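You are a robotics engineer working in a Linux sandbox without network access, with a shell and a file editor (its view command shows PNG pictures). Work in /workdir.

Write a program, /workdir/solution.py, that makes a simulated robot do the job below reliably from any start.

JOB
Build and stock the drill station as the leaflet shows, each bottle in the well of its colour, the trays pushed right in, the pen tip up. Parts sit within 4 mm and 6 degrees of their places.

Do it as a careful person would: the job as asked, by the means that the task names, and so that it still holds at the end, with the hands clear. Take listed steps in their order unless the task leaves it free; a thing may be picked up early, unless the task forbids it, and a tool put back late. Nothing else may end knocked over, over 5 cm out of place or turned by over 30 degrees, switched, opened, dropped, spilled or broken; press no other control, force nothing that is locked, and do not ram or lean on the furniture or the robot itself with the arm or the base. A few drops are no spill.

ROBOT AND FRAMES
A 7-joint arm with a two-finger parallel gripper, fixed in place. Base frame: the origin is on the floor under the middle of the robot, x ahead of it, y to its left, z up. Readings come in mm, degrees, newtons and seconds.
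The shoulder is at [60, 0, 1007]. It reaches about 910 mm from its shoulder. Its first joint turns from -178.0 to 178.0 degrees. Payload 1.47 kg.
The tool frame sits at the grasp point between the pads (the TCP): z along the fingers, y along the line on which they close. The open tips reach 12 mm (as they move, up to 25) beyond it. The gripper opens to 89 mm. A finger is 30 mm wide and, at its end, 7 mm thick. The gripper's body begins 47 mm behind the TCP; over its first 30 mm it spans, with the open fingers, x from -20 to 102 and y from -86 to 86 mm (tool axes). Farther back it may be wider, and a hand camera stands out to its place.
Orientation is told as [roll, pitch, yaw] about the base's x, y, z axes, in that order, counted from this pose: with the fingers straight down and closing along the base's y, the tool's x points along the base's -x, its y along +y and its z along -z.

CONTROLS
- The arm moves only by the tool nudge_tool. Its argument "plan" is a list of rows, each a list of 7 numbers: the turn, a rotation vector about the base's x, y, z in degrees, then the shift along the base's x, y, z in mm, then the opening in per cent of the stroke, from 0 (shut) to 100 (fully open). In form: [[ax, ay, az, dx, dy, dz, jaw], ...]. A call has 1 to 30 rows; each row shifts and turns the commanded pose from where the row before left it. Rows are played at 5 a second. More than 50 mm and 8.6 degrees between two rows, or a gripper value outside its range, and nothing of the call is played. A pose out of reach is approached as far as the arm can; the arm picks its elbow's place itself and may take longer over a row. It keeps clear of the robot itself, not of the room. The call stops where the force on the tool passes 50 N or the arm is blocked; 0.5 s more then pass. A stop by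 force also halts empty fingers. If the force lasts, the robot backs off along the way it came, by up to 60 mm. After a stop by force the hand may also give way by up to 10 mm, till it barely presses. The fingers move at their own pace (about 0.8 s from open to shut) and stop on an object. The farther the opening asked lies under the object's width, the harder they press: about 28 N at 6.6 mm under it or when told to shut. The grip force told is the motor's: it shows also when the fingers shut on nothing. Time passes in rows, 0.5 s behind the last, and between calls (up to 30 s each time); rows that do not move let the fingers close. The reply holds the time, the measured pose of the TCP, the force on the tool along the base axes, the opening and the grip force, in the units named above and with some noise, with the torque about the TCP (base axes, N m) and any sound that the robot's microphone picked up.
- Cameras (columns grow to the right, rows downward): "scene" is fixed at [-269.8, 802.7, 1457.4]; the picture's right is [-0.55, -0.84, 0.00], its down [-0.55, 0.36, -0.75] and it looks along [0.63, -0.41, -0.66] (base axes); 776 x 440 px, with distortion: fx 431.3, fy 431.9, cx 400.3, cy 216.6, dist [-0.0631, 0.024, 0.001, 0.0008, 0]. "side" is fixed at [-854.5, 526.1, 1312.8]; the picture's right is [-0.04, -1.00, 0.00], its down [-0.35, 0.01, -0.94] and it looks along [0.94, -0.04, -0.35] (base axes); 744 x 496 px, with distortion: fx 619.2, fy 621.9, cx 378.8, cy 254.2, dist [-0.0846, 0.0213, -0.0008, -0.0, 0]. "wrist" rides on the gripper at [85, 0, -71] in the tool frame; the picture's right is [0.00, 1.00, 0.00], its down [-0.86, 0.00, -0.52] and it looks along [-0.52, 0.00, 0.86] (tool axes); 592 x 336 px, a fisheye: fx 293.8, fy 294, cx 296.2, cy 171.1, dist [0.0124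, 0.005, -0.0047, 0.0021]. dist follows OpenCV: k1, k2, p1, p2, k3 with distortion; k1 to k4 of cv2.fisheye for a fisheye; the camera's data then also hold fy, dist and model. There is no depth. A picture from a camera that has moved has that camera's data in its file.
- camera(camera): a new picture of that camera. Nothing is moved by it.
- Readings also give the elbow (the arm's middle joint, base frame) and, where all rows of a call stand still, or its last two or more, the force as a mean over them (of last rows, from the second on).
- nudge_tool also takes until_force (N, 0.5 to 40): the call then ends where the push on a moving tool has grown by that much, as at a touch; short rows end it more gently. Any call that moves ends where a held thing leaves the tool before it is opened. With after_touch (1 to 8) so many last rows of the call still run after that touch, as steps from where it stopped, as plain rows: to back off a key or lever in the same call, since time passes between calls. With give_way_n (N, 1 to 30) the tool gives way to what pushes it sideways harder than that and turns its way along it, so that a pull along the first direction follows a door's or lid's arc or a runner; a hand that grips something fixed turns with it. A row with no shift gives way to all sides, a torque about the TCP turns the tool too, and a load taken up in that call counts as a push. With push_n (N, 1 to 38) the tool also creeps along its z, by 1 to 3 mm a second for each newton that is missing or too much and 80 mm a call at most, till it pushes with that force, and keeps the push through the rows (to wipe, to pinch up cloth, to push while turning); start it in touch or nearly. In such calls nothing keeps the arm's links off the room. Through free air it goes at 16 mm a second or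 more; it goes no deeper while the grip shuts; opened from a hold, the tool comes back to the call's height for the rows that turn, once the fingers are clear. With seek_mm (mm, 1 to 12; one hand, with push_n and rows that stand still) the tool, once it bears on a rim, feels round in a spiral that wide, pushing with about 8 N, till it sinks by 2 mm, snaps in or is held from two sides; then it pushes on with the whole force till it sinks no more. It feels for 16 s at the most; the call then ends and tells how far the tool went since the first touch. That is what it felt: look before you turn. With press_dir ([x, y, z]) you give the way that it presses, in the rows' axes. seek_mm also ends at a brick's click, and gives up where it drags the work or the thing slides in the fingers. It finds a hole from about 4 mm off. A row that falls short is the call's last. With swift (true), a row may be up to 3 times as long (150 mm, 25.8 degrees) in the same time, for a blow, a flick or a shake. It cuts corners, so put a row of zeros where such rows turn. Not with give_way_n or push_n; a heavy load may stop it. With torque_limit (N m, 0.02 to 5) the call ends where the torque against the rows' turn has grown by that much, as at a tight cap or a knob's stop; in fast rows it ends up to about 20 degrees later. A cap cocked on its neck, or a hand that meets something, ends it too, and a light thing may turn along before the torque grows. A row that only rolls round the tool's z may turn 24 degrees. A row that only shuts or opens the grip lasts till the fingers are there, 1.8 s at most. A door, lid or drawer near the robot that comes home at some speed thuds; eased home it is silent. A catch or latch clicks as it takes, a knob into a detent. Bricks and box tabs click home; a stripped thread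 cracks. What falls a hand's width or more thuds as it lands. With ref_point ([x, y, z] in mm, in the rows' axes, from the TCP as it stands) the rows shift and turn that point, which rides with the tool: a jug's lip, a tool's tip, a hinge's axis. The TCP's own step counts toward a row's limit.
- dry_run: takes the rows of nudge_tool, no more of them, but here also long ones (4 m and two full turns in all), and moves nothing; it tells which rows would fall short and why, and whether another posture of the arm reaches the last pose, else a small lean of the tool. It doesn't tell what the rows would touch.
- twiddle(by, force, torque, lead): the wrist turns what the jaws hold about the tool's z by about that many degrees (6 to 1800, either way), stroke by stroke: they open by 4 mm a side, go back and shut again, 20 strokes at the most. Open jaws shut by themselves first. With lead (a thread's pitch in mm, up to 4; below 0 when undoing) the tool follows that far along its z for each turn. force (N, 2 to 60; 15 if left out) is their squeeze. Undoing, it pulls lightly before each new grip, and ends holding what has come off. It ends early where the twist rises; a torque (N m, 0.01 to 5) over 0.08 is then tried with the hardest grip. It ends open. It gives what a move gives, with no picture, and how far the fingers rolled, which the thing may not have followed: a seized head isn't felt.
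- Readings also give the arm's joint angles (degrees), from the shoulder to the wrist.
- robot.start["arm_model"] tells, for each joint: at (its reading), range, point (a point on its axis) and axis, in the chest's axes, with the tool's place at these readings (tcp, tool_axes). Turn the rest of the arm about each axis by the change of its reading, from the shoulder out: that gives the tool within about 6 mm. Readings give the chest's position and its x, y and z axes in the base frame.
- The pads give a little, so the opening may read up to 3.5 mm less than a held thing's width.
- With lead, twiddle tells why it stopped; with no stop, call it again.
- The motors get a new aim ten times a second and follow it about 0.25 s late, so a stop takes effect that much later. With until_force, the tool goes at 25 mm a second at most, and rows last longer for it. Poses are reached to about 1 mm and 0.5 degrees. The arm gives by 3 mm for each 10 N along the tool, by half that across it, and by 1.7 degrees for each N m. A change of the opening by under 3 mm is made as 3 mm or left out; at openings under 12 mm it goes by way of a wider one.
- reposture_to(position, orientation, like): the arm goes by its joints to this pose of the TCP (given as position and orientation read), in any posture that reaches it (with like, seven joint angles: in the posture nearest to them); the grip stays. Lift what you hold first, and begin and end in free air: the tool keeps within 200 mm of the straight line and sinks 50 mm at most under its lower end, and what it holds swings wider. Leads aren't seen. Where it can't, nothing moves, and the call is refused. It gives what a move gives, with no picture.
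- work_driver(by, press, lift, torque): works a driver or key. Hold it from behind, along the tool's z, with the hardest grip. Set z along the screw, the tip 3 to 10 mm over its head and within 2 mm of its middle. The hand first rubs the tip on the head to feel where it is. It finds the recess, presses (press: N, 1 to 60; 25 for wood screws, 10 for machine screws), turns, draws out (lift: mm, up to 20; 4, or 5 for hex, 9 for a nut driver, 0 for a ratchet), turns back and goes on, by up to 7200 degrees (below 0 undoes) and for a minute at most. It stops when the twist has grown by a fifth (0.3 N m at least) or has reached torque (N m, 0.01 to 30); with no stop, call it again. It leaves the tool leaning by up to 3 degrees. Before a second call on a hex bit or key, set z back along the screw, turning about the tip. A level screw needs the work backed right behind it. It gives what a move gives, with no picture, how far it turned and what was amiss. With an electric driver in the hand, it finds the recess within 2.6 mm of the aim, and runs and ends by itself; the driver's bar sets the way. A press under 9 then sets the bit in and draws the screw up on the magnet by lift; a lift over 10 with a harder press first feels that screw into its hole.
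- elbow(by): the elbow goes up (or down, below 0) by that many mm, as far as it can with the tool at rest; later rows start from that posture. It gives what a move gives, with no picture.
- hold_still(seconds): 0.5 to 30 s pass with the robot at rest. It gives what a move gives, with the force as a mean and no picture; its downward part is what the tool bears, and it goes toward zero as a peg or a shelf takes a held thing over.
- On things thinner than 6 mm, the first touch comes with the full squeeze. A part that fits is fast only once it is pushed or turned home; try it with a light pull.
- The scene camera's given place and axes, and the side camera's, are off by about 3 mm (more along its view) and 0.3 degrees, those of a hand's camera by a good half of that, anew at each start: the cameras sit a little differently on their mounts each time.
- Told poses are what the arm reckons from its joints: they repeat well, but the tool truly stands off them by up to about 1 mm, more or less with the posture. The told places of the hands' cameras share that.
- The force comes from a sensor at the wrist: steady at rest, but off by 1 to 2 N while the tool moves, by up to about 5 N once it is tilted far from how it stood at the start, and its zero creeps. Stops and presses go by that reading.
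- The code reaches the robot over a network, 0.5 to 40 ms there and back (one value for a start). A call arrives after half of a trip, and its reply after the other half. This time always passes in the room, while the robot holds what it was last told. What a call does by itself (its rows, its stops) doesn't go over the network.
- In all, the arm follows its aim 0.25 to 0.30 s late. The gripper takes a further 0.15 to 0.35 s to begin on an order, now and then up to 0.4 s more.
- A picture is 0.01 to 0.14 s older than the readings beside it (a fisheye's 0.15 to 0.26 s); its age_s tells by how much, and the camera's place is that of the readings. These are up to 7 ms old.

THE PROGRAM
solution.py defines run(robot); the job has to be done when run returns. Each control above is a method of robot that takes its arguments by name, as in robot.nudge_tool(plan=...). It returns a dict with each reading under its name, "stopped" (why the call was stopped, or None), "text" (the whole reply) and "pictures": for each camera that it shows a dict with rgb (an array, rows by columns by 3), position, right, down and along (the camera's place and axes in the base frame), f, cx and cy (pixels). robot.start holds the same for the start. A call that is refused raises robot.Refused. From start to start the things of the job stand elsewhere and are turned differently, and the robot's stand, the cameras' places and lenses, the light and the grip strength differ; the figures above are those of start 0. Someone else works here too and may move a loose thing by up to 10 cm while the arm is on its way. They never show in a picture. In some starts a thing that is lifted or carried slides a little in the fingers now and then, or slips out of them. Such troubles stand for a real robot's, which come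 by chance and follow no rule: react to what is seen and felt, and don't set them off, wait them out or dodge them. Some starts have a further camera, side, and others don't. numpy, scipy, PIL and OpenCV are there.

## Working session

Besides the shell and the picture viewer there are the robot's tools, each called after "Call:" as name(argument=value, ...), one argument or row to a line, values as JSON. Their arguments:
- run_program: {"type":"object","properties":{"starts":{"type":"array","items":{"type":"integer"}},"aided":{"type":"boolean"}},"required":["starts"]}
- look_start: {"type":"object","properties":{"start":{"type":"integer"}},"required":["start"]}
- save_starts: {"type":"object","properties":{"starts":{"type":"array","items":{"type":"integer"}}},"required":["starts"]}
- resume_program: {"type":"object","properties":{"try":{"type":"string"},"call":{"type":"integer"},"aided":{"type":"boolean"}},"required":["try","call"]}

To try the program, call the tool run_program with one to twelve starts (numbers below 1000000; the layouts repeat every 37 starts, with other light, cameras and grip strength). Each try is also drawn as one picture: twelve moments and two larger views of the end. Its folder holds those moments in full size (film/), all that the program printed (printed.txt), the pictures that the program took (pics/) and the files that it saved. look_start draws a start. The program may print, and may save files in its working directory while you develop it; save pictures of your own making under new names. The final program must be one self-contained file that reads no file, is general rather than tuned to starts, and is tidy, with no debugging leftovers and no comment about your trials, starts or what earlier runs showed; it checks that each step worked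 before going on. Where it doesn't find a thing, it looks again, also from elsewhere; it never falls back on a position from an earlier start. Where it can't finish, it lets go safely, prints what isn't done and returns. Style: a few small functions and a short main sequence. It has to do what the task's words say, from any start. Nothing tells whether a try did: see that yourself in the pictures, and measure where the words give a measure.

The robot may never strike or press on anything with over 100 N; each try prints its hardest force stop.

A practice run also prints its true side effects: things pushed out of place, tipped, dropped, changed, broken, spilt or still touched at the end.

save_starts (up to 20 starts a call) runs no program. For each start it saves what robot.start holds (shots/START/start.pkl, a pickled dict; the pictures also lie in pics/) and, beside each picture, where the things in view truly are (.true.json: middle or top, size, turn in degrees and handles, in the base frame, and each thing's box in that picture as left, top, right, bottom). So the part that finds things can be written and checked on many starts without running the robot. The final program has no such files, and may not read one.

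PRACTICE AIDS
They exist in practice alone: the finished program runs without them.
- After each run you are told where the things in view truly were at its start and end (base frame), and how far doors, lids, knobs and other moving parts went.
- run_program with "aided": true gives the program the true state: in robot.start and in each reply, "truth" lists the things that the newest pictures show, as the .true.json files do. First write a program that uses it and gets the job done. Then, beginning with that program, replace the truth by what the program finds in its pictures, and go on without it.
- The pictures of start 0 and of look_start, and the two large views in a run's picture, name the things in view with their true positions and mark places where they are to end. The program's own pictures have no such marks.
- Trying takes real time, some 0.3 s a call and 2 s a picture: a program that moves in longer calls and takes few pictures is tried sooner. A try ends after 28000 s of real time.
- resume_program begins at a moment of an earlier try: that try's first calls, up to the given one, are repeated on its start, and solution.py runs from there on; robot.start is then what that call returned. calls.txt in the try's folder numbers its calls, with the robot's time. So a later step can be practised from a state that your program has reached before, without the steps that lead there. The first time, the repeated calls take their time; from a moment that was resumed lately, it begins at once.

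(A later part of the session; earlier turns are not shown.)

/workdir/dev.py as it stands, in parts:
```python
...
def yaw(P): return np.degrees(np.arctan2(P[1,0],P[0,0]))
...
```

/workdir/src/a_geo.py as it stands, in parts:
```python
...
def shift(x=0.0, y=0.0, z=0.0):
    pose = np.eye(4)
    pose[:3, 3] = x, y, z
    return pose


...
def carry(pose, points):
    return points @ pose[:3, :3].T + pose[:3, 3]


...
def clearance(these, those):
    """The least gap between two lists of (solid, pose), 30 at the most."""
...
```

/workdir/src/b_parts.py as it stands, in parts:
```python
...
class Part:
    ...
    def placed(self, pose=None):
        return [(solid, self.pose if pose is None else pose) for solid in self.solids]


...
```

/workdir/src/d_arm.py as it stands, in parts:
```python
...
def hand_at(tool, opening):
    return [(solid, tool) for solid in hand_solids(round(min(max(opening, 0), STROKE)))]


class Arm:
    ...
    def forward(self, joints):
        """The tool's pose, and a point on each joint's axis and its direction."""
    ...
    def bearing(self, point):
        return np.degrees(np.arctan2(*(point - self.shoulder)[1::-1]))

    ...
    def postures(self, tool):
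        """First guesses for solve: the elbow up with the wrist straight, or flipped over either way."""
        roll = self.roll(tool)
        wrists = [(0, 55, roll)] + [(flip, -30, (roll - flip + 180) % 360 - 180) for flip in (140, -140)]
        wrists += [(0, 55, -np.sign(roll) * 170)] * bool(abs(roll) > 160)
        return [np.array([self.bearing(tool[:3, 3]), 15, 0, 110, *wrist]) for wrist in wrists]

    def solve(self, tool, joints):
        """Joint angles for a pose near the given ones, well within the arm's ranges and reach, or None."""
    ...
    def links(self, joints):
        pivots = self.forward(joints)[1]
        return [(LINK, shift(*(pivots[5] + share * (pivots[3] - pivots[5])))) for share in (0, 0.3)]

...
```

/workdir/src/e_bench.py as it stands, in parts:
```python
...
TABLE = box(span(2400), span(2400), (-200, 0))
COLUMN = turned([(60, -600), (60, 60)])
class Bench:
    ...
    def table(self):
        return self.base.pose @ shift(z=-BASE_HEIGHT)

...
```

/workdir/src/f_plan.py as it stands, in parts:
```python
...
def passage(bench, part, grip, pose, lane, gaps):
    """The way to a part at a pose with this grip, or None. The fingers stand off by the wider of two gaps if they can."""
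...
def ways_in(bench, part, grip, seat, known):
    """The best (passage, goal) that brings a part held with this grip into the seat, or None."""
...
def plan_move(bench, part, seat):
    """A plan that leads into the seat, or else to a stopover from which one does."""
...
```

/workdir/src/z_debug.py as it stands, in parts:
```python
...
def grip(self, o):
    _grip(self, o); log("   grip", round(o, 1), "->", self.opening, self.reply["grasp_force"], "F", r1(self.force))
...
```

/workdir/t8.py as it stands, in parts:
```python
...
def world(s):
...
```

```bash
cd /workdir; cat > t15.py <<'E'
from t8 import *
s=int(sys.argv[1]); bench,steps=world(s); arm=bench.arm
for p,seat in steps:
    if p.name==sys.argv[2]: break
    p.pose=bench.base.pose@seat.pose
L=inv(bench.base.pose)
print('shoulder',carry(L,arm.shoulder).round(),'part',(L@p.pose)[:3,3].round(),round(yaw(L@p.pose)))
def who(solids,hr=0):
    o=[(t.name,t.placed()) for t in bench.things if t.pose is not None and t is not p]+[('table',[(TABLE,bench.table@shift(z=hr))]),('col',[(COLUMN,shift(*arm.shoulder))])]
    c,n=min((clearance(solids,x),n) for n,x in o); return '%s %.0f'%(n,c)
try:
    pl=plan_move(bench,p,seat); print(pl.seat is seat,pl.start.round(),pl.end.round())
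    for sh in (0,.3,.6,1):
      for q in (pl.start,pl.end):
        crane=np.r_[arm.bearing(arm.forward(q)[1][5]),-5,0,80,q[4:]]; j=q+sh*(crane-q); T=arm.forward(j)[0]
        print(sh,j.round(),(L@T)[:3,3].round(),who(hand_at(T,14)+arm.links(j),58),'|',who(p.placed(T@inv(pl.grip.tool)),58))
except Setback as e:
    print(e)
    for g in p.grips:
        T=p.pose@g.tool; Q=[q for q in (arm.solve(T,x) for x in arm.postures(T)) if q is not None]
        print('lean %3.0f'%(np.degrees(np.arcsin(g.tool[1,2]))),'far ' if g.tool[1,0]>0 else 'near',g.width,who(hand_at(T,g.width+9)),len(Q),passage(bench,p,g,p.pose,np.zeros(3),(8,4.5)) is not None, ways_in(bench,p,g,seat,{}) is not None)
E
python t15.py 26 "blue tray"; python t15.py 26 "pink tray";  python t15.py 5 "yellow tray"; python t15.py 34 "teal tray" | head -12
```

```text
shoulder [ -12. -395.  245.] part [-221.   22.  -16.] 175
False [ 23.  25.  -0. 103.   0.  52.  26.] [-18. -29.  -0. 164.  -0.  45.  70.]
0 [ 23.  25.  -0. 103.   0.  52.  26.] [-211.  134.   94.] back 30 | back 30
0 [-18. -29.  -0. 164.  -0.  45.  70.] [  83. -135.   93.] roof 26 | back 30
0.3 [23. 16. -0. 96.  0. 52. 26.] [-229.  183.  240.] back 30 | back 30
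0.3 [-18. -22.  -0. 139.  -0.  45.  70.] [135.   7. 240.] back 30 | back 30
0.6 [23.  7. -0. 89.  0. 52. 26.] [-233.  195.  400.] back 30 | back 30
0.6 [-18. -15.  -0. 114.  -0.  45.  70.] [171. 106. 410.] back 30 | back 30
1 [23. -5.  0. 80.  0. 52. 26.] [-216.  148.  616.] back 30 | back 30
1 [-18.  -5.   0.  80.  -0.  45.  70.] [190. 159. 646.] back 30 | back 30
shoulder [ -12. -395.  245.] part [-310.  -26.  -16.] 3
no grip leads from where the pink tray is to its place
lean   0 far  13.8 table 8 3 True False
lean   0 near 13.8 table 8 3 True False
lean  15 far  13.8 table 8 3 True False
lean  15 near 13.8 table 8 3 True False
lean  25 far  13.8 table 8 3 True False
lean  25 near 13.8 table 8 3 True False
lean  32 far  13.8 table 8 3 True False
lean  32 near 13.8 table 8 3 True False
lean  40 far  13.8 table 8 3 True False
lean  40 near 13.8 table 8 2 True False
lean -15 far  13.8 table 8 3 True False
lean -15 near 13.8 table 8 3 True False
lean -30 far  13.8 table 8 3 True False
lean -30 near 13.8 table 8 3 True False
lean  25 near 56 table 11 3 True False
lean  25 far  56 table 11 3 True False
lean   0 near 56 teal tray 15 3 True False
lean   0 far  56 teal tray 15 3 True False
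lean -25 near 56 table 11 3 True False
lean -25 far  56 table 11 2 True False
shoulder [ 149. -489.  245.] part [-266.   94.  -16.] -87
False [ 75.  61.   9.  48.  21.  56. -68.] [  53.   -2.    0.  140.   34.   58. -132.]
0 [ 75.  61.   9.  48.  21.  56. -68.] [-366.   89.   99.] back 30 | back 30
0 [  53.   -2.    0.  140.   34.   58. -132.] [  -4. -155.   98.] roof 27 | pink tray 25
0.3 [ 76.  42.   7.  58.  21.  56. -68.] [-355.   80.  275.] back 30 | back 30
0.3 [  54.   -3.    0.  122.   34.   58. -132.] [-25. -35. 223.] back 30 | back 30
0.6 [ 78.  22.   4.  67.  21.  56. -68.] [-316.   39.  436.] back 30 | back 30
0.6 [  54.   -4.    0.  104.   34.   58. -132.] [-38.  38. 383.] back 30 | back 30
1 [ 79.  -5.   0.  80.  21.  56. -68.] [-226.  -55.  612.] back 30 | back 30
1 [  54.   -5.    0.   80.   34.   58. -132.] [-40.  49. 619.] back 30 | back 30
shoulder [ -42. -422.  245.] part [-268. -166.  -16.] 109
no grip leads from where the teal tray is to its place
lean   0 far  13.8 table 8 3 True False
lean   0 near 13.8 roof 7 3 True False
lean  15 far  13.8 table 8 3 True False
lean  15 near 13.8 left side 3 3 False False
lean  25 far  13.8 table 8 3 True False
lean  25 near 13.8 left side 2 3 False False
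lean  32 far  13.8 table 8 3 True False
lean  32 near 13.8 left side 1 3 False False
lean  40 far  13.8 roof -3 3 False False
lean  40 near 13.8 base -4 3 False False
```

```bash
cd /workdir && ls && wc -l src/*.py && cat src/a_geo.py src/b_parts.py
```

```text
all_truth.txt
build.py
cal0.npy
col1.py
dev.py
ed.py
leaflets.pkl
m1.py
m2.py
m3.py
meas.py
pics
runs
shots
skipb.py
solution.py
src
start0
t1.py
t10.py
t11.py
t12.py
t13.py
t14.py
t15.py
t2.py
t3.py
t4.py
t5.py
t6.py
t7.py
t8.py
t9.py
util.py
v
x1.py
xlib.py
  153 src/a_geo.py
  140 src/b_parts.py
  255 src/c_see.py
  141 src/d_arm.py
  167 src/e_bench.py
  135 src/f_plan.py
  164 src/g_job.py
   87 src/z_debug.py
 1242 total
"""Builds and stocks the drill station.

Lengths are in mm, angles in degrees, forces in newtons; a pose is a 4x4 matrix.
Every part is a handful of convex solids. The same model serves to find the part
in the pictures, to measure how it sits in the fingers and to keep the hand clear of it.
"""
import time
from dataclasses import dataclass, field
from functools import lru_cache
from itertools import product

import cv2
import numpy as np
from numpy.linalg import inv, norm
from scipy.spatial import ConvexHull
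from scipy.spatial.transform import Rotation


class Setback(Exception):
    """A step did not work out."""


class Barred(Setback):
    """The arm cannot go that way."""


# ---------------------------------------------------------------- geometry

def shift(x=0.0, y=0.0, z=0.0):
    pose = np.eye(4)
    pose[:3, 3] = x, y, z
    return pose


def turn(x=0.0, y=0.0, z=0.0):
    """The pose for a rotation vector."""
    pose = np.eye(4)
    pose[:3, :3] = cv2.Rodrigues(np.radians([x, y, z], dtype=float))[0]
    return pose


def twist(step):
    return shift(*step[:3]) @ turn(*step[3:])


def carry(pose, points):
    return points @ pose[:3, :3].T + pose[:3, 3]


def unit(vectors):
    return vectors / (norm(vectors, axis=-1, keepdims=True) + 1e-12)


def difference(start, end):
    """The shift and the rotation vector that lead from one pose to another."""
    rotation = Rotation.from_matrix(end[:3, :3] @ start[:3, :3].T)
    return end[:3, 3] - start[:3, 3], rotation.as_rotvec(degrees=True)


def angle(a, b):
    return np.degrees(np.arccos(np.clip(unit(a) @ unit(b), -1, 1)))


class Solid:
    """A convex piece of a thing, with points strung along its edges."""

    def __init__(self, corners, colour=None, plain=1.0):
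        corners = np.array(corners, float)
        hull = ConvexHull(corners)
        self.colour, self.corners = colour, corners
        self.plain = plain      # how plainly its edges show; clear plastic hardly does
        self.centre = (corners.min(0) + corners.max(0)) / 2
        self.radius = norm(corners - self.centre, axis=1).max()
        self.planes = np.unique(hull.equations.round(5), axis=0)
        rows = []
        for face, corner in np.ndindex(hull.neighbors.shape):
            other = hull.neighbors[face, corner]
            planes = hull.equations[[face, other]]
            a, b = corners[np.delete(hull.simplices[face], corner)]
            if other > face and planes[0, :3] @ planes[1, :3] < 0.9999 and norm(b - a) > 0.5:
                count = int(np.clip(norm(b - a) / 3, 1, 40))
                for share in (np.arange(count) + 0.5) / count:
                    rows.append(np.r_[a + share * (b - a), unit(b - a), planes.ravel()])
        self.points, self.tangents, *self.faces = np.split(np.array(rows), [3, 6, 10], axis=1)
        self.probes = np.vstack([self.points, corners, corners.mean(0)])

    def showing(self, eye, up):
        """Which edge points the eye sees plainly: the rim of the lit top, and the outline."""
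        facing = np.array([face @ np.r_[eye, 1] > 0 for face in self.faces])
        rising = np.array([face[:, :3] @ up for face in self.faces])
        rim = (facing & (rising > 0.8) & (rising[::-1] < 0.6)).any(0)
        rays = self.points - eye
        wall = np.ptp(self.corners @ up) * abs(unit(np.cross(rays, self.tangents)) @ up) / norm(rays, axis=1)
        return rim | (facing[0] != facing[1]) & ((rising.min(0) > -0.8) | (wall > 0.02))

    def gap(self, points):
        """How near the nearest of the points comes; below zero inside."""
        return (points @ self.planes[:, :3].T + self.planes[:, 3]).max(1).min()

    def crossing(self, eye, points):
        """Where the rays enter the solid (1 is at the point); inf where they miss."""
        rate = (points - eye) @ self.planes[:, :3].T + 1e-9
        at = -(self.planes @ np.r_[eye, 1] + 0.3) / rate
        enter = np.where(rate < 0, at, 0).max(1)
        return np.where(enter < np.where(rate > 0, at, np.inf).min(1), enter, np.inf)


def prism(outline, zs, colour=None):
    return Solid([(x, y, z) for x, y in outline for z in zs], colour)


def box(xs, ys, zs, colour=None):
    return prism(product(xs, ys), zs, colour)


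def circle(radius, x=0.0, y=0.0):
    count = 24 if radius > 8 else 12
    turns = np.arange(count) * 2 * np.pi / count
    return np.c_[x + radius * np.cos(turns), y + radius * np.sin(turns)]


def turned(profile, colour=None, plain=1.0):
    """A round solid from pairs of radius and height."""
    return Solid([(x, y, z) for radius, z in profile for x, y in circle(radius)], colour, plain)


def span(width, middle=0.0):
    return middle - width / 2, middle + width / 2


def film(z):
    """The heights of a marking that lies on a face at z."""
    return z - 0.01, z


def clearance(these, those):
    """The least gap between two lists of (solid, pose), 30 at the most."""
    if not these or not those:
        return 30.0
    centres = [np.array([carry(pose, solid.centre) for solid, pose in group]) for group in (these, those)]
    radii = [np.array([solid.radius for solid, _ in group]) for group in (these, those)]
    apart = norm(centres[0][:, None] - centres[1], axis=2) - radii[0][:, None] - radii[1]
    least = 30.0
    for i, j in zip(*np.unravel_index(np.argsort(apart, axis=None), apart.shape)):
        if apart[i, j] >= least or least < 0:
            break
        (a, pose_a), (b, pose_b) = these[i], those[j]
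        a_in_b = inv(pose_b) @ pose_a
        if b.gap(carry(a_in_b, a.centre)[None]) - a.radius < least:
            least = min(least, b.gap(carry(a_in_b, a.probes)), a.gap(carry(inv(a_in_b), b.probes)))
    return least


# ---------------------------------------------------------------- the kit
# The station's frame lies in the middle of the base's top face: x runs along
# the base, y from the open front of the tower to its back.

BASE_HEIGHT, MAT, WELL_DEPTH, TAB = 22.0, 6.0, 16.0, 13.0
WELLS = {"red": (-121, 2), "orange": (-76, 2), "yellow": (76, 2), "green": (121, 2),
         "teal": (-121, -43), "blue": (-76, -43), "purple": (76, -43), "pink": (121, -43)}
TOWER_Y, SIDE_X, BACK_Y, TOWER_HEIGHT = -8.0, 33.0, 45.0, 93.5
RAIL_TOPS = {"blue": 10.0, "pink": 31.0, "yellow": 52.0, "teal": 73.0}
PEN_HOLE = (98, 44)
DOWN = np.diag([-1.0, 1.0, -1.0, 1.0])      # the tool's pose at zero orientation


@dataclass(eq=False)
class Grip:
    tool: np.ndarray    # the tool's pose in the part's frame
    width: float
    cost: float = 0.0


@dataclass(eq=False)
class Part:
    name: str
    solids: list                                # its main body comes first
    rests: list                                 # the ways it can stand or lie on the table
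    marks: list = field(default_factory=list)   # holes and rims: seen, but no obstacle
    period: int = 360                           # it looks the same after this turn about its z; 0 if round
    grips: list = field(default_factory=list)
    slots: tuple = ()                           # where along the rack it may stand
    pose: np.ndarray = None

    @property
    def middle(self):
        corners = np.vstack([solid.corners for solid in self.solids])
        return (corners.min(0) + corners.max(0)) / 2

    def placed(self, pose=None):
        return [(solid, self.pose if pose is None else pose) for solid in self.solids]


def tip_reach(opening):
    """How far the finger tips stand beyond the TCP."""
    return np.sqrt(55 ** 2 - (opening / 2 - 9.035) ** 2) - 30.04


def pinches(frame, width, tilt, depth=0.0, aside=0.0, cost=0.0):
    """Grips that close along the frame's y, tilted about it, with the camera on either side.

    The tips reach depth beyond the frame's origin and stand aside along their own edge.
    """
    fingers = frame @ turn(y=tilt) @ shift(aside, 0, tip_reach(width) - depth)
    return [Grip(fingers @ turn(z=spin) @ DOWN, width, cost) for spin in (0, 180)]


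def all_round(z, width, tilt, **how):
    return [grip for spin in range(0, 360 if tilt else 180, 15)
            for grip in pinches(shift(z=z) @ turn(z=spin), width, tilt, **how)]


def sine(degrees):
    return abs(np.sin(np.radians(degrees)))


def base_part():
    marks = [prism(circle(19.1, *at), film(0), colour) for colour, at in WELLS.items()]
    marks += [prism(circle(14.3, *at), film(0)) for at in WELLS.values()]
    marks += [box(span(8.3, x), span(70.5, TOWER_Y), film(0)) for x in (-SIDE_X, SIDE_X)]
    marks += [box(span(40.5), span(6.35, BACK_Y), film(0)), prism(circle(4.6, *PEN_HOLE), film(0))]
    return Part("base", [box(span(286), span(130), (-BASE_HEIGHT, 0))], [shift(z=BASE_HEIGHT)], marks)


def rack_part():
    return Part("rack", [box(span(230), span(90), (MAT - BASE_HEIGHT, 0), "wood")], [shift(z=BASE_HEIGHT)], period=180)


def leaflet_part():
    sheet = Solid(carry(turn(x=-29), box(span(420), (0, 2), (0, 297)).corners), "white")
    stand = Solid(np.vstack([sheet.corners, sheet.corners * (1, 1, 0)]) + (0, 1, 0), plain=0)
    return Part("leaflet", [sheet, stand], [shift(z=8)])


def bottle_part(colour):
    solids = [turned([(11.8, 1.5), (11.8, 35)], colour, plain=0.25), turned([(14.3, 38.3), (14.3, 50.7)], colour)]
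    glass = turned([(13.3, 0), (13.3, 38.3)], plain=0.15)
    grips = [grip for tilt, z, depth in ((0, 36, 0), (15, 36, 0), (30, 36, 0), (45, 36, 0), (55, 37, 3), (70, 38, 6),
                                         (90, 40, 6), (110, 46, 5), (130, 50, 1))
             for grip in all_round(z, 28.6, tilt, depth=depth)]
    grips += [grip for spin in range(0, 360, 15) for aside in (-6, 0, 6)
              for grip in pinches(shift(z=25.4) @ turn(z=spin) @ turn(x=90), 50.7, 0, 2, aside, cost=3)]
    return Part(colour + " bottle", solids, [shift(z=MAT - 1), shift(z=14) @ turn(y=90)], [glass], 0, grips)


def side_part(name):
    solids = [box(span(8), span(96), (0, TOWER_HEIGHT), "wood"),
              box(span(8), span(49.6), (TOWER_HEIGHT, TOWER_HEIGHT + 8), "wood"),
              box(span(8), span(70), (-TAB, 0), "wood")]
    solids += [box((4, 10), span(96), (top - 2.5, top), "dark") for top in RAIL_TOPS.values()]
    grips = [grip for tilt in range(-40, 41, 10) for grip in pinches(shift(z=78 + 15 * sine(tilt)) @ turn(z=90), 8, tilt)]
    return Part(name, solids, [shift(z=BASE_HEIGHT)], grips=grips, slots=(30, 90))


def back_part():
    solids = [box(span(56), span(6), (0, 92), "wood"), box(span(40), span(6), (-TAB, 0), "wood")]
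    grips = [grip for tilt in range(-40, 41, 10) for grip in pinches(shift(z=77 + 10 * sine(tilt)), 6, tilt)]
    return Part("back", solids, [shift(z=BASE_HEIGHT)], period=180, grips=grips, slots=(40,))


def roof_part():
    solids = [box(span(94), span(100), (0, 8), "wood"), turned([(22, 8), (22, 20)])]
    marks = [box(span(9.4, x), span(51.6), film(8)) for x in (-SIDE_X, SIDE_X)] + [prism(circle(17.4), film(20))]
    grips = all_round(10.5, 44, 0) + all_round(13, 44, 20, aside=-7, cost=1)
    return Part("roof", solids, [shift(z=MAT)], marks, 180, grips)


def tray_part(colour):
    """Its frame lies under the middle of its far end."""
    outer, inner = ([(side * x, y) for x, y in half for side in (-1, 1)] for half in (
        [(28, -96), (28, -4.7), (23.3, 0)], [(25, -93), (25, -6), (22, -3)]))
    solids = [prism(outer, (0, 11.7), colour), box(span(13.8), (-120, -96), (0, 11), colour)]
    grips = [grip for tilt, y in ((0, -128), (15, -127), (25, -121), (32, -118), (40, -117))
             for grip in pinches(shift(0, y, 1.5) @ turn(z=-90), 13.8, tilt, aside=-15)]
    grips += [grip for tilt in (-15, -30) for grip in pinches(shift(0, -99, 1.5) @ turn(z=-90), 13.8, tilt, aside=15)]
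    grips += [grip for tilt in (-25, 0, 25) for grip in pinches(shift(0, -52, 7) @ turn(z=90), 56, tilt, aside=-tilt / 4, cost=1)]
    return Part(colour + " tray", solids, [shift(z=MAT - 1)], [prism(inner, film(11.7))], grips=grips)


def pen_part():
    solids = [turned([(5.1, 37), (6.6, 40.3), (6.6, 66.5), (5.1, 73)], "dark"), turned([(4.6, -10.5), (4.6, 37)], "orange"),
              turned([(5.1, 73), (1.4, 90.5)], "orange"), turned([(0.9, 90.5), (0.9, 98)])]
    grips = [grip for tilt in (0, 15, 30, 45) for grip in all_round(46, 13.4, tilt)]
    return Part("pen", solids, [shift(z=BASE_HEIGHT)], period=0, grips=grips, slots=(100,))


def pot_part():
    grips = all_round(15, 32.4, 0) + all_round(17, 32.4, 20, aside=-8, cost=1)
    grips += [grip for tilt in (0, 20, 40) for grip in all_round(12, 32.4, tilt, cost=1)]
    return Part("wax pot", [turned([(16.2, 0), (16.2, 23.7)])], [shift(z=MAT - 1)],
                [prism(circle(11.9), film(23.7), "wax")], 0, grips)
```

```bash
cd /workdir && cat src/c_see.py src/d_arm.py
```

```text
# ---------------------------------------------------------------- seeing

# hue, how far it may stray, least saturation
COLOURS = {"red": (0, 9, 0.3), "orange": (22, 7, 0.5), "yellow": (54, 13, 0.45), "green": (130, 20, 0.2),
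           "teal": (178, 16, 0.15), "blue": (225, 16, 0.25), "purple": (276, 18, 0.2),
           "pink": (337, 12, 0.17), "wood": (36, 12, 0.2), "wax": (6, 11, 0.3)}


class View:
    """One picture with its camera."""

    def __init__(self, picture, hand=()):
        self.lens, self.hand = picture, list(hand)
        self.rgb = cv2.GaussianBlur(picture["rgb"].astype(np.float32), (0, 0), 0.7)
        self.tones = 150 * np.log(self.rgb + 50)     # edges in the shade count as much as those in the light
        self.told = shift(*picture["position"])
        self.told[:3, :3] = np.transpose([picture[axis] for axis in ("right", "down", "along")])
        self.correct(np.eye(4), np.ones(3))

    def correct(self, mount, balance):
        """Takes in how the camera truly sits on its mount, and its colour cast."""
        self.pose, self.balance, self.likeness = self.told @ mount, balance, {}

    def project(self, points, pose=None):
        x, y, z = np.moveaxis(carry(inv(self.pose if pose is None else pose), points), -1, 0)
        k, radius = self.lens["dist"], np.hypot(x, y) + 1e-9
        if self.lens["model"] == "fisheye":
            off = np.arctan2(radius, z)
            scale = off * np.polyval([*k[::-1], 1], off ** 2) / radius
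        else:
            z = np.maximum(z, radius / 2)
            scale = np.polyval([k[4], k[1], k[0], 1], (radius / z) ** 2) / z
        return np.stack([self.lens["f"] * x * scale + self.lens["cx"],
                         self.lens["fy"] * y * scale + self.lens["cy"]], -1)

    def contains(self, pixels):
        margin = np.minimum(pixels, np.array(self.rgb.shape[1::-1]) - 1 - pixels)
        return (margin.min(-1) > 3) & (margin.sum(-1) > 30)

    def colour(self, name):
        """How well each pixel has the colour, from 0 to 1."""
        if name not in self.likeness:
            hue, saturation, value = cv2.split(cv2.cvtColor(self.rgb * np.float32(self.balance), cv2.COLOR_RGB2HSV))
            if name == "dark":
                match = np.clip((95 - value) / 30, 0, 1)
            elif name == "white":
                match = np.clip((value - 110) / 40, 0, 1) * np.clip((0.25 - saturation) / 0.1, 0, 1)
            else:
                middle, stray, least = COLOURS[name]
                stray = stray * np.clip(60 / (value + 1), 1, 2.5)       # hues are unsure in the shade
                match = (np.clip(2.5 - 2 * abs((hue - middle + 180) % 360 - 180) / stray, 0, 1)
                         * np.clip((saturation - least) / 0.1 + 0.5, 0, 1))
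            self.likeness[name] = match
        return self.likeness[name]


def sample(image, pixels):
    pixels = np.float32(pixels)
    return cv2.remap(image, pixels[..., 0], pixels[..., 1], cv2.INTER_LINEAR, borderMode=cv2.BORDER_REPLICATE)


def hidden(eye, points, solids):
    """Which points have one of the (solid, pose) between them and the eye."""
    rays, found = unit(points - eye), np.zeros(len(points), bool)
    for solid, pose in solids:
        near = norm(np.cross(rays, carry(pose, solid.centre) - eye), axis=1) < solid.radius
        if near.any():
            into = inv(pose)
            found[near] |= solid.crossing(carry(into, eye), carry(into, points[near])) < 1
    return found


def outline(part, pose, eye):
    """Points on the outlines that the part shows to the eye: place, tangent and which piece."""
    eye, pieces = carry(inv(pose), eye), part.solids + part.marks
    rows = []
    for index, piece in enumerate(pieces):
        chosen = piece.showing(eye, pose[2, :3]) & (piece.plain > 0)
        points, tangents = piece.points[chosen], piece.tangents[chosen]
        shown = np.ones(len(points), bool)
        for solid in part.solids:
            merges = solid is not piece and solid.colour and (solid.colour, solid.plain) == (piece.colour, piece.plain)
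            shown &= solid.crossing(eye, points) >= (np.inf if merges else 1)
        rows.append(np.c_[points, tangents, np.full(len(points), index)][shown])
    rows = np.vstack(rows)
    return rows[:, :3], rows[:, 3:6], rows[:, 6].astype(int)


class Trace:
    """A part's outline in one view, matched to the edges found within reach (pixels) of it."""

    def __init__(self, view, part, pose, scene, reach):
        eye, self.view, self.pieces = view.pose[:3, 3], view, part.solids + part.marks
        points, tangents, index = outline(part, pose, eye)
        pixels = view.project(carry(pose, points))
        keep = view.contains(pixels)
        keep[keep] = ~hidden(eye, carry(pose, points[keep]), view.hand + scene)
        self.points, self.index, self.pixels = points[keep], index[keep], pixels[keep]
        along = unit(view.project(carry(pose, self.points + 0.1 * tangents[keep])) - self.pixels)
        centres = view.project(carry(pose, np.array([piece.centre for piece in self.pieces])))
        across = along[:, ::-1] * [-1, 1]
        self.outward = across * np.sign(((self.pixels - centres[self.index]) * across).sum(1, keepdims=True))
        self.grain = np.maximum(0.6 * view.lens["f"] / norm(carry(pose, self.points) - eye, axis=1), 1)
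        self.plain = np.array([piece.plain for piece in self.pieces])[self.index]
        self.offset, self.strength = self.search(along, reach) if keep.any() else (np.zeros(0),) * 2
        self.weight = self.strength * self.plain

    def search(self, along, reach):
        steps = np.arange(-reach - 1, reach + 1.1, 0.5)
        outward, along = (way[:, None] * self.grain[:, None, None] for way in (self.outward, along))
        line = self.pixels[:, None] + steps[:, None] * outward
        left, right = (sample(self.view.tones, line + side * along) for side in (-0.7, 0.7))
        across = norm((left + right)[:, 2:] - (left + right)[:, :-2], axis=2) / 2
        askew = norm(left - right, axis=2)[:, 1:-1] / 1.4
        before, middle, after = across[:, :-2], across[:, 1:-1], across[:, 2:]
        peak = (middle >= before) & (middle > after) & (middle > 3) & (askew[:, 1:-1] < 0.6 * middle)
        merit = peak * np.sqrt(middle) * np.exp(-0.5 * (steps[2:-2] / reach) ** 2)
        best = np.arange(len(merit)), merit.argmax(1)
        bend = np.minimum(before[best] - 2 * middle[best] + after[best], -1e-6)
        fine = np.clip((before[best] - after[best]) / bend / 4, -0.25, 0.25)
        return steps[2:-2][best[1]] + fine, peak[best] * np.minimum(middle[best] / 10, 1)

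    def errors(self, pose, camera=None):
        moved = self.view.project(carry(pose, self.points), camera) - self.pixels
        return (moved * self.outward).sum(1) / self.grain - self.offset

    def support(self):
        """For each point, from 0 to 1: an edge lies right there, with the right colour inside."""
        support = np.sqrt(self.strength) * np.clip(2 - abs(self.offset) / 0.7, 0, 1)
        inside = (self.pixels - 1.8 * self.grain[:, None] * self.outward)[None]
        for index in set(self.index):
            if self.pieces[index].colour:
                match = sample(self.view.colour(self.pieces[index].colour), inside)[0]
                support = np.where(self.index == index, support * (0.2 + 0.8 * match), support)
        return support


def robust_step(errors, weight, values, spread, scale):
    """One robust least-squares step on values that are expected within spread of zero."""
    now = errors(values)
    slopes = np.transpose([(errors(values + 0.01 * step) - now) / 0.01 for step in np.eye(len(values))])
    prior, change = (2 / np.array(spread)) ** 2, np.zeros(len(values))
    for _ in range(6):
        trust = weight / (1 + ((now + slopes @ change) / scale) ** 2)
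        change = -np.linalg.solve(slopes.T @ (trust[:, None] * slopes) + np.diag(prior),
                                  slopes.T @ (trust * now) + prior * values)
    return values + change


def fit(part, guess, views, scene, spread, pivot=None, reaches=(5, 3, 2, 1.5)):
    """Draws the part's outline onto the pictures' edges; returns the pose and how well it agrees.

    spread tells how far it may shift along and turn about the pivot's axes.
    """
    pivot = shift(*carry(guess, part.middle)) if pivot is None else pivot
    relative, values = inv(pivot) @ guess, np.zeros(6)

    def errors(step):
        pose = pivot @ twist(step) @ relative
        return np.concatenate([trace.errors(pose) for trace in traces])

    for reach in reaches:
        traces = [Trace(view, part, pivot @ twist(values) @ relative, scene, reach) for view in views]
        weight = np.concatenate([trace.weight for trace in traces])
        values = robust_step(errors, weight, values, spread, reach / 4)
    pose = pivot @ twist(values) @ relative
    return pose, agreement(part, pose, views, scene)


def agreement(part, pose, views, scene):
    traces = [Trace(view, part, pose, scene, 1.5) for view in views]
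    return sum(trace.support() @ trace.plain for trace in traces) / max(sum(trace.plain.sum() for trace in traces), 20)


def evidence(views, points, colours):
    """Edge directions (as doubled angles) and colours that the views show on a level grid."""
    edges, seen = np.zeros(points.shape[:2], np.complex64), np.zeros(points.shape[:2], np.float32)
    tints = {colour: np.zeros_like(seen) for colour in colours}
    for view in views:
        pixels, eye = view.project(points), view.pose[:3, 3]
        coarse = points[::4, ::4]
        covered = hidden(eye, coarse.reshape(-1, 3), view.hand).reshape(coarse.shape[:2])
        covered = cv2.resize(np.float32(covered), seen.shape[::-1]) > 0
        weight = np.float32((view.contains(pixels) & ~covered) * unit(eye - points)[..., 2].clip(0) ** 2)
        image = cv2.GaussianBlur(sample(view.rgb, pixels), (0, 0), 0.6)
        slope = (cv2.Sobel(image, -1, 1, 0) + 1j * cv2.Sobel(image, -1, 0, 1)) / 8
        edges += weight * (slope ** 2).sum(2) / ((abs(slope) ** 2).sum(2) + 60)
        for colour in colours:
            tints[colour] += weight * sample(view.colour(colour), pixels)
        seen += weight
    return edges / (seen + 0.3), {colour: tint / (seen + 0.3) for colour, tint in tints.items()}


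def candidates(part, rest, views, area, size, cell):
    """Poses of a resting part within a level area (its frame and half sizes), the likeliest first."""
    pieces, rest = part.solids + part.marks, shift(*-carry(rest, part.middle)[:2]) @ rest
    points, tangents, index = outline(part, rest, np.array([0, 0, 1e5]))
    every = slice(None, None, 1 + len(points) // 120)
    points, tangents, index = carry(rest, points[every]), tangents[every] @ rest[:3, :3].T, index[every]
    places, normals = points[:, :2] @ [1, 1j], tangents[:, :2] @ [1j, -1]
    inward = carry(rest, np.array([pieces[i].centre for i in index]))[:, :2] @ [1, 1j] - places
    normals = -normals * np.sign((normals * inward.conj()).real)
    rim = int(abs(places).max() / cell) + 4
    xs, ys = (cell * np.arange(-int(half / cell) - rim, int(half / cell) + rim + 1) for half in size)
    levels = points[:, 2].max() - 4 * cell * np.round((points[:, 2].max() - points[:, 2]) / (4 * cell))
    colours = {piece.colour for piece in pieces} - {None, "wood", "dark"}
    maps = {z: evidence(views, carry(area, np.dstack(np.broadcast_arrays(xs, ys[:, None], z))), colours)
            for z in set(levels)}

    def window(image, at):
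        column, row = rim + round(at.real / cell), rim + round(at.imag / cell)
        return image[row:row + len(ys) - 2 * rim, column:column + len(xs) - 2 * rim]

    period = part.period if rest[2, 2] > 0.9 else 360
    best = heading = np.zeros((len(ys) - 2 * rim, len(xs) - 2 * rim), np.float32)
    for yaw in np.arange(0, max(period, 1), np.degrees(1.6 / rim)):
        spin, score = np.exp(1j * np.radians(yaw)), np.zeros_like(best)
        for at, normal, z, i in zip(places * spin, normals * spin, levels, index):
            edges, tints = maps[z]
            score += (window(edges, at) * np.complex64(normal.conj() ** 2)).real
            if pieces[i].colour in tints:
                tint = tints[pieces[i].colour]
                score += window(tint, at - 1.5 * cell * normal) - 0.7 * window(tint, at + 2.5 * cell * normal)
        heading, best = np.where(score > best, yaw, heading), np.maximum(score, best)
    rows, columns = np.nonzero((best == cv2.dilate(best, np.ones((5, 5)))) & (best > 0))
    order = np.argsort(-best[rows, columns])[:40]
    return [area @ shift(xs[rim + c], ys[rim + r]) @ turn(z=heading[r, c]) @ rest
            for r, c in zip(rows[order], columns[order])]


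def calibrate(base, views):
    """Measures the hand camera's seat and colour cast, and the base's pose, from views of the base."""
    start, values = base.pose, np.zeros(12)

    def errors(step):
        pose, mount = start @ twist(step[:6]), twist(step[6:])
        return np.concatenate([trace.errors(pose, trace.view.told @ mount) for trace in traces])

    for reach in (6, 4, 3, 2, 2, 1.5):
        traces = [Trace(view, base, base.pose, [], reach) for view in views]
        weight = np.concatenate([trace.weight for trace in traces])
        values = robust_step(errors, weight, values, [30, 30, 30, 0.01, 0.01, 30] + [3] * 3 + [0.17] * 3, reach / 4)
        base.pose = start @ twist(values[:6])
        for view in views:
            view.correct(twist(values[6:]), np.ones(3))
    return twist(values[6:]), colour_cast(base, views)


def colour_cast(base, views):
    """The gains that turn the base's plain middle grey."""
    spots = carry(base.pose, np.c_[circle(18, 0, TOWER_Y), np.zeros(24)])
    grey = np.mean([sample(view.rgb, view.project(spots)[None])[0] for view in views], (0, 1))
    return grey.mean() / grey


# ---------------------------------------------------------------- the arm

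STROKE = 89.0
CAMERA = np.array([85.0, 0.0, -71.0])
GAZE = unit(np.array([-0.4, 0.0, 0.92]))    # the middle of what the fingers leave free of the picture
LINK = box(span(96), span(96), span(96))


@lru_cache(maxsize=None)
def hand_solids(opening):
    """The fingers (six solids), the gripper's body, the camera and the wrist in the tool frame."""
    pad, tip = opening / 2, tip_reach(opening)
    profiles = [[(0, 0), (7, 0), (7, -10), (0, -10)], [(0, -10), (7, -10), (13, -16), (13, -36), (0, -36)],
                [(0, -36), (14, -36), (48, -62), (48, -76), (0, -76)]]
    fingers = [Solid([(x, side * (pad + y), tip + z) for y, z in profile for x in span(30)])
               for profile in profiles for side in (-1, 1)]
    body = Solid([(x * half, y, z) for half, z in ((25, -44), (40, -100), (43, -250))
                  for x, y in product((-1, 1), span(100))])
    camera = Solid(carry(shift(96, 0, -82) @ turn(y=-31), box(span(44), span(46), span(44)).corners))
    return fingers + [body, box((-60, -30), span(40), (-125, -73)), box((24, 90), span(36), (-105, -60)), camera]


def hand_at(tool, opening):
    return [(solid, tool) for solid in hand_solids(round(min(max(opening, 0), STROKE)))]


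class Arm:
    """The robot's controls, its last readings and its kinematics."""

    def __init__(self, robot):
        model, chest = robot.start["arm_model"], np.array(robot.start["chest position"])
        self.robot, self.jaw = robot, STROKE
        self.zero, self.limits = np.array(model["at"]), np.array(model["range"])
        self.pivots, self.axes = np.array(model["point"]) + chest, unit(np.array(model["axis"]))
        self.end = shift(*(model["tcp"] + chest))
        self.end[:3, :3] = Rotation.from_matrix(np.transpose(model["tool_axes"])).as_matrix()
        self.shoulder = self.pivots[1]
        self.note(robot.start)

    def note(self, reply, aim=None):
        """Takes in a reply; aim is the pose that the call was to end at."""
        self.tool = shift(*reply["position"])
        self.tool[:3, :3] = Rotation.from_euler("xyz", reply["orientation"], degrees=True).as_matrix() @ DOWN[:3, :3]
        self.joints, self.opening = np.array(reply["joint angles"]), reply["gripper_width"]
        self.force, stopped = np.array(reply["force"]), reply.get("stopped")
        arrived = aim is not None and not stopped and norm(aim[:3, 3] - self.tool[:3, 3]) < 2.5
        self.aim = aim if arrived else self.tool
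        return stopped

    def forward(self, joints):
        """The tool's pose, and a point on each joint's axis and its direction."""
        chain, pivots, axes = np.eye(4), [], []
        for pivot, axis, degrees in zip(self.pivots, self.axes, joints - self.zero):
            pivots.append(carry(chain, pivot))
            axes.append(chain[:3, :3] @ axis)
            link = turn(*axis * degrees)
            link[:3, 3] = pivot - link[:3, :3] @ pivot
            chain = chain @ link
        return chain @ self.end, np.array(pivots), np.array(axes)

    def bearing(self, point):
        return np.degrees(np.arctan2(*(point - self.shoulder)[1::-1]))

    def roll(self, tool):
        """About where the last joint stands at this pose when the elbow is up."""
        upright = turn(z=-self.bearing(tool[:3, 3])) @ tool
        return -np.degrees(np.arctan2(upright[1, 0] + upright[0, 1], upright[0, 0] - upright[1, 1]))

    def postures(self, tool):
        """First guesses for solve: the elbow up with the wrist straight, or flipped over either way."""
        roll = self.roll(tool)
        wrists = [(0, 55, roll)] + [(flip, -30, (roll - flip + 180) % 360 - 180) for flip in (140, -140)]
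        wrists += [(0, 55, -np.sign(roll) * 170)] * bool(abs(roll) > 160)
        return [np.array([self.bearing(tool[:3, 3]), 15, 0, 110, *wrist]) for wrist in wrists]

    def solve(self, tool, joints):
        """Joint angles for a pose near the given ones, well within the arm's ranges and reach, or None."""
        if norm(carry(tool, np.array([0, 0, -247])) - self.shoulder) > 715:
            return None
        low, high = self.limits.T
        for count in range(40):
            now, pivots, axes = self.forward(joints)
            offset, rotation = difference(now, tool)
            error = np.r_[offset / 300, np.radians(rotation)]
            slopes = np.vstack([np.cross(axes, now[:3, 3] - pivots).T / 300, axes.T])
            relief = np.radians(np.clip(joints, low + 32, high - 32) - joints) * (count < 25)
            step = relief + slopes.T @ np.linalg.solve(slopes @ slopes.T + 1e-4 * np.eye(6), error - slopes @ relief)
            if abs(error).max() < 1e-3 and abs(step).max() < 0.01:
                if abs(joints[0] - self.bearing(pivots[5])) > 90:       # the same posture with the shoulder turned round
                    joints = np.r_[joints[0] % 360 - 180, -joints[1], joints[2] % 360 - 180, joints[3:]]
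                easy = norm(pivots[5] - self.shoulder) < 640 and pivots[3, 2] > self.shoulder[2]
                return joints if easy and (joints > low + 9).all() and (joints < high - 9).all() else None
            joints = joints + np.degrees(step) * min(1, 0.4 / abs(step).max())
        return None

    def strain(self, joints):
        """A cost that grows as the arm nears the ends of its ranges and of its reach."""
        slack = np.minimum(joints - self.limits[:, 0], self.limits[:, 1] - joints)
        reach = norm(self.forward(joints)[1][5] - self.shoulder)
        return np.clip(45 - slack, 0, None).sum() / 10 + max(reach - 590, 0) / 10 + abs(joints[4]) / 100

    def links(self, joints):
        pivots = self.forward(joints)[1]
        return [(LINK, shift(*(pivots[5] + share * (pivots[3] - pivots[5])))) for share in (0, 0.3)]

    def swing(self, joints, tool=None):
        """Goes by the joints to a posture."""
        tool = self.forward(joints)[0] if tool is None else tool
        orientation = Rotation.from_matrix((tool @ DOWN)[:3, :3]).as_euler("xyz", degrees=True)
        try:
            return self.note(self.robot.reposture_to(position=tool[:3, 3].tolist(), orientation=orientation.tolist(),
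                                                     like=joints.tolist()), tool)
        except self.robot.Refused as refusal:
            raise Barred(f"a move was refused: {refusal}") from None

    def rows(self, count, offset=(0, 0, 0), rotation=(0, 0, 0)):
        return [[*np.divide(rotation, count).tolist(), *np.divide(offset, count).tolist(), 100 * self.jaw / STROKE]] * count

    def glide(self, tool, stride=25.0, **options):
        """Goes straight to a pose, stride mm a row; tells why it stopped short, if it did."""
        offset, rotation = difference(self.aim, tool)
        count = int(max(norm(offset) / stride, norm(rotation) / 6)) + 1
        count = min(count, 30)
        return self.note(self.robot.nudge_tool(plan=self.rows(count, offset, rotation), **options), tool)

    def trim(self):
        """Works off what the joints fall short of the aim."""
        for _ in range(3):
            offset, rotation = difference(self.tool, self.aim)
            if norm(offset) > 0.7:
                self.note(self.robot.nudge_tool(plan=self.rows(1, 0.7 * offset, 0.5 * rotation)), self.aim)

    def feel(self, way, force, width):
        """Presses along a way and feels round for a hole."""
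        return self.note(self.robot.nudge_tool(plan=self.rows(3), push_n=force, seek_mm=width, press_dir=way.tolist()))

    def grip(self, opening):
        self.jaw = min(opening, STROKE)
        self.note(self.robot.nudge_tool(plan=self.rows(1)), self.aim)
```

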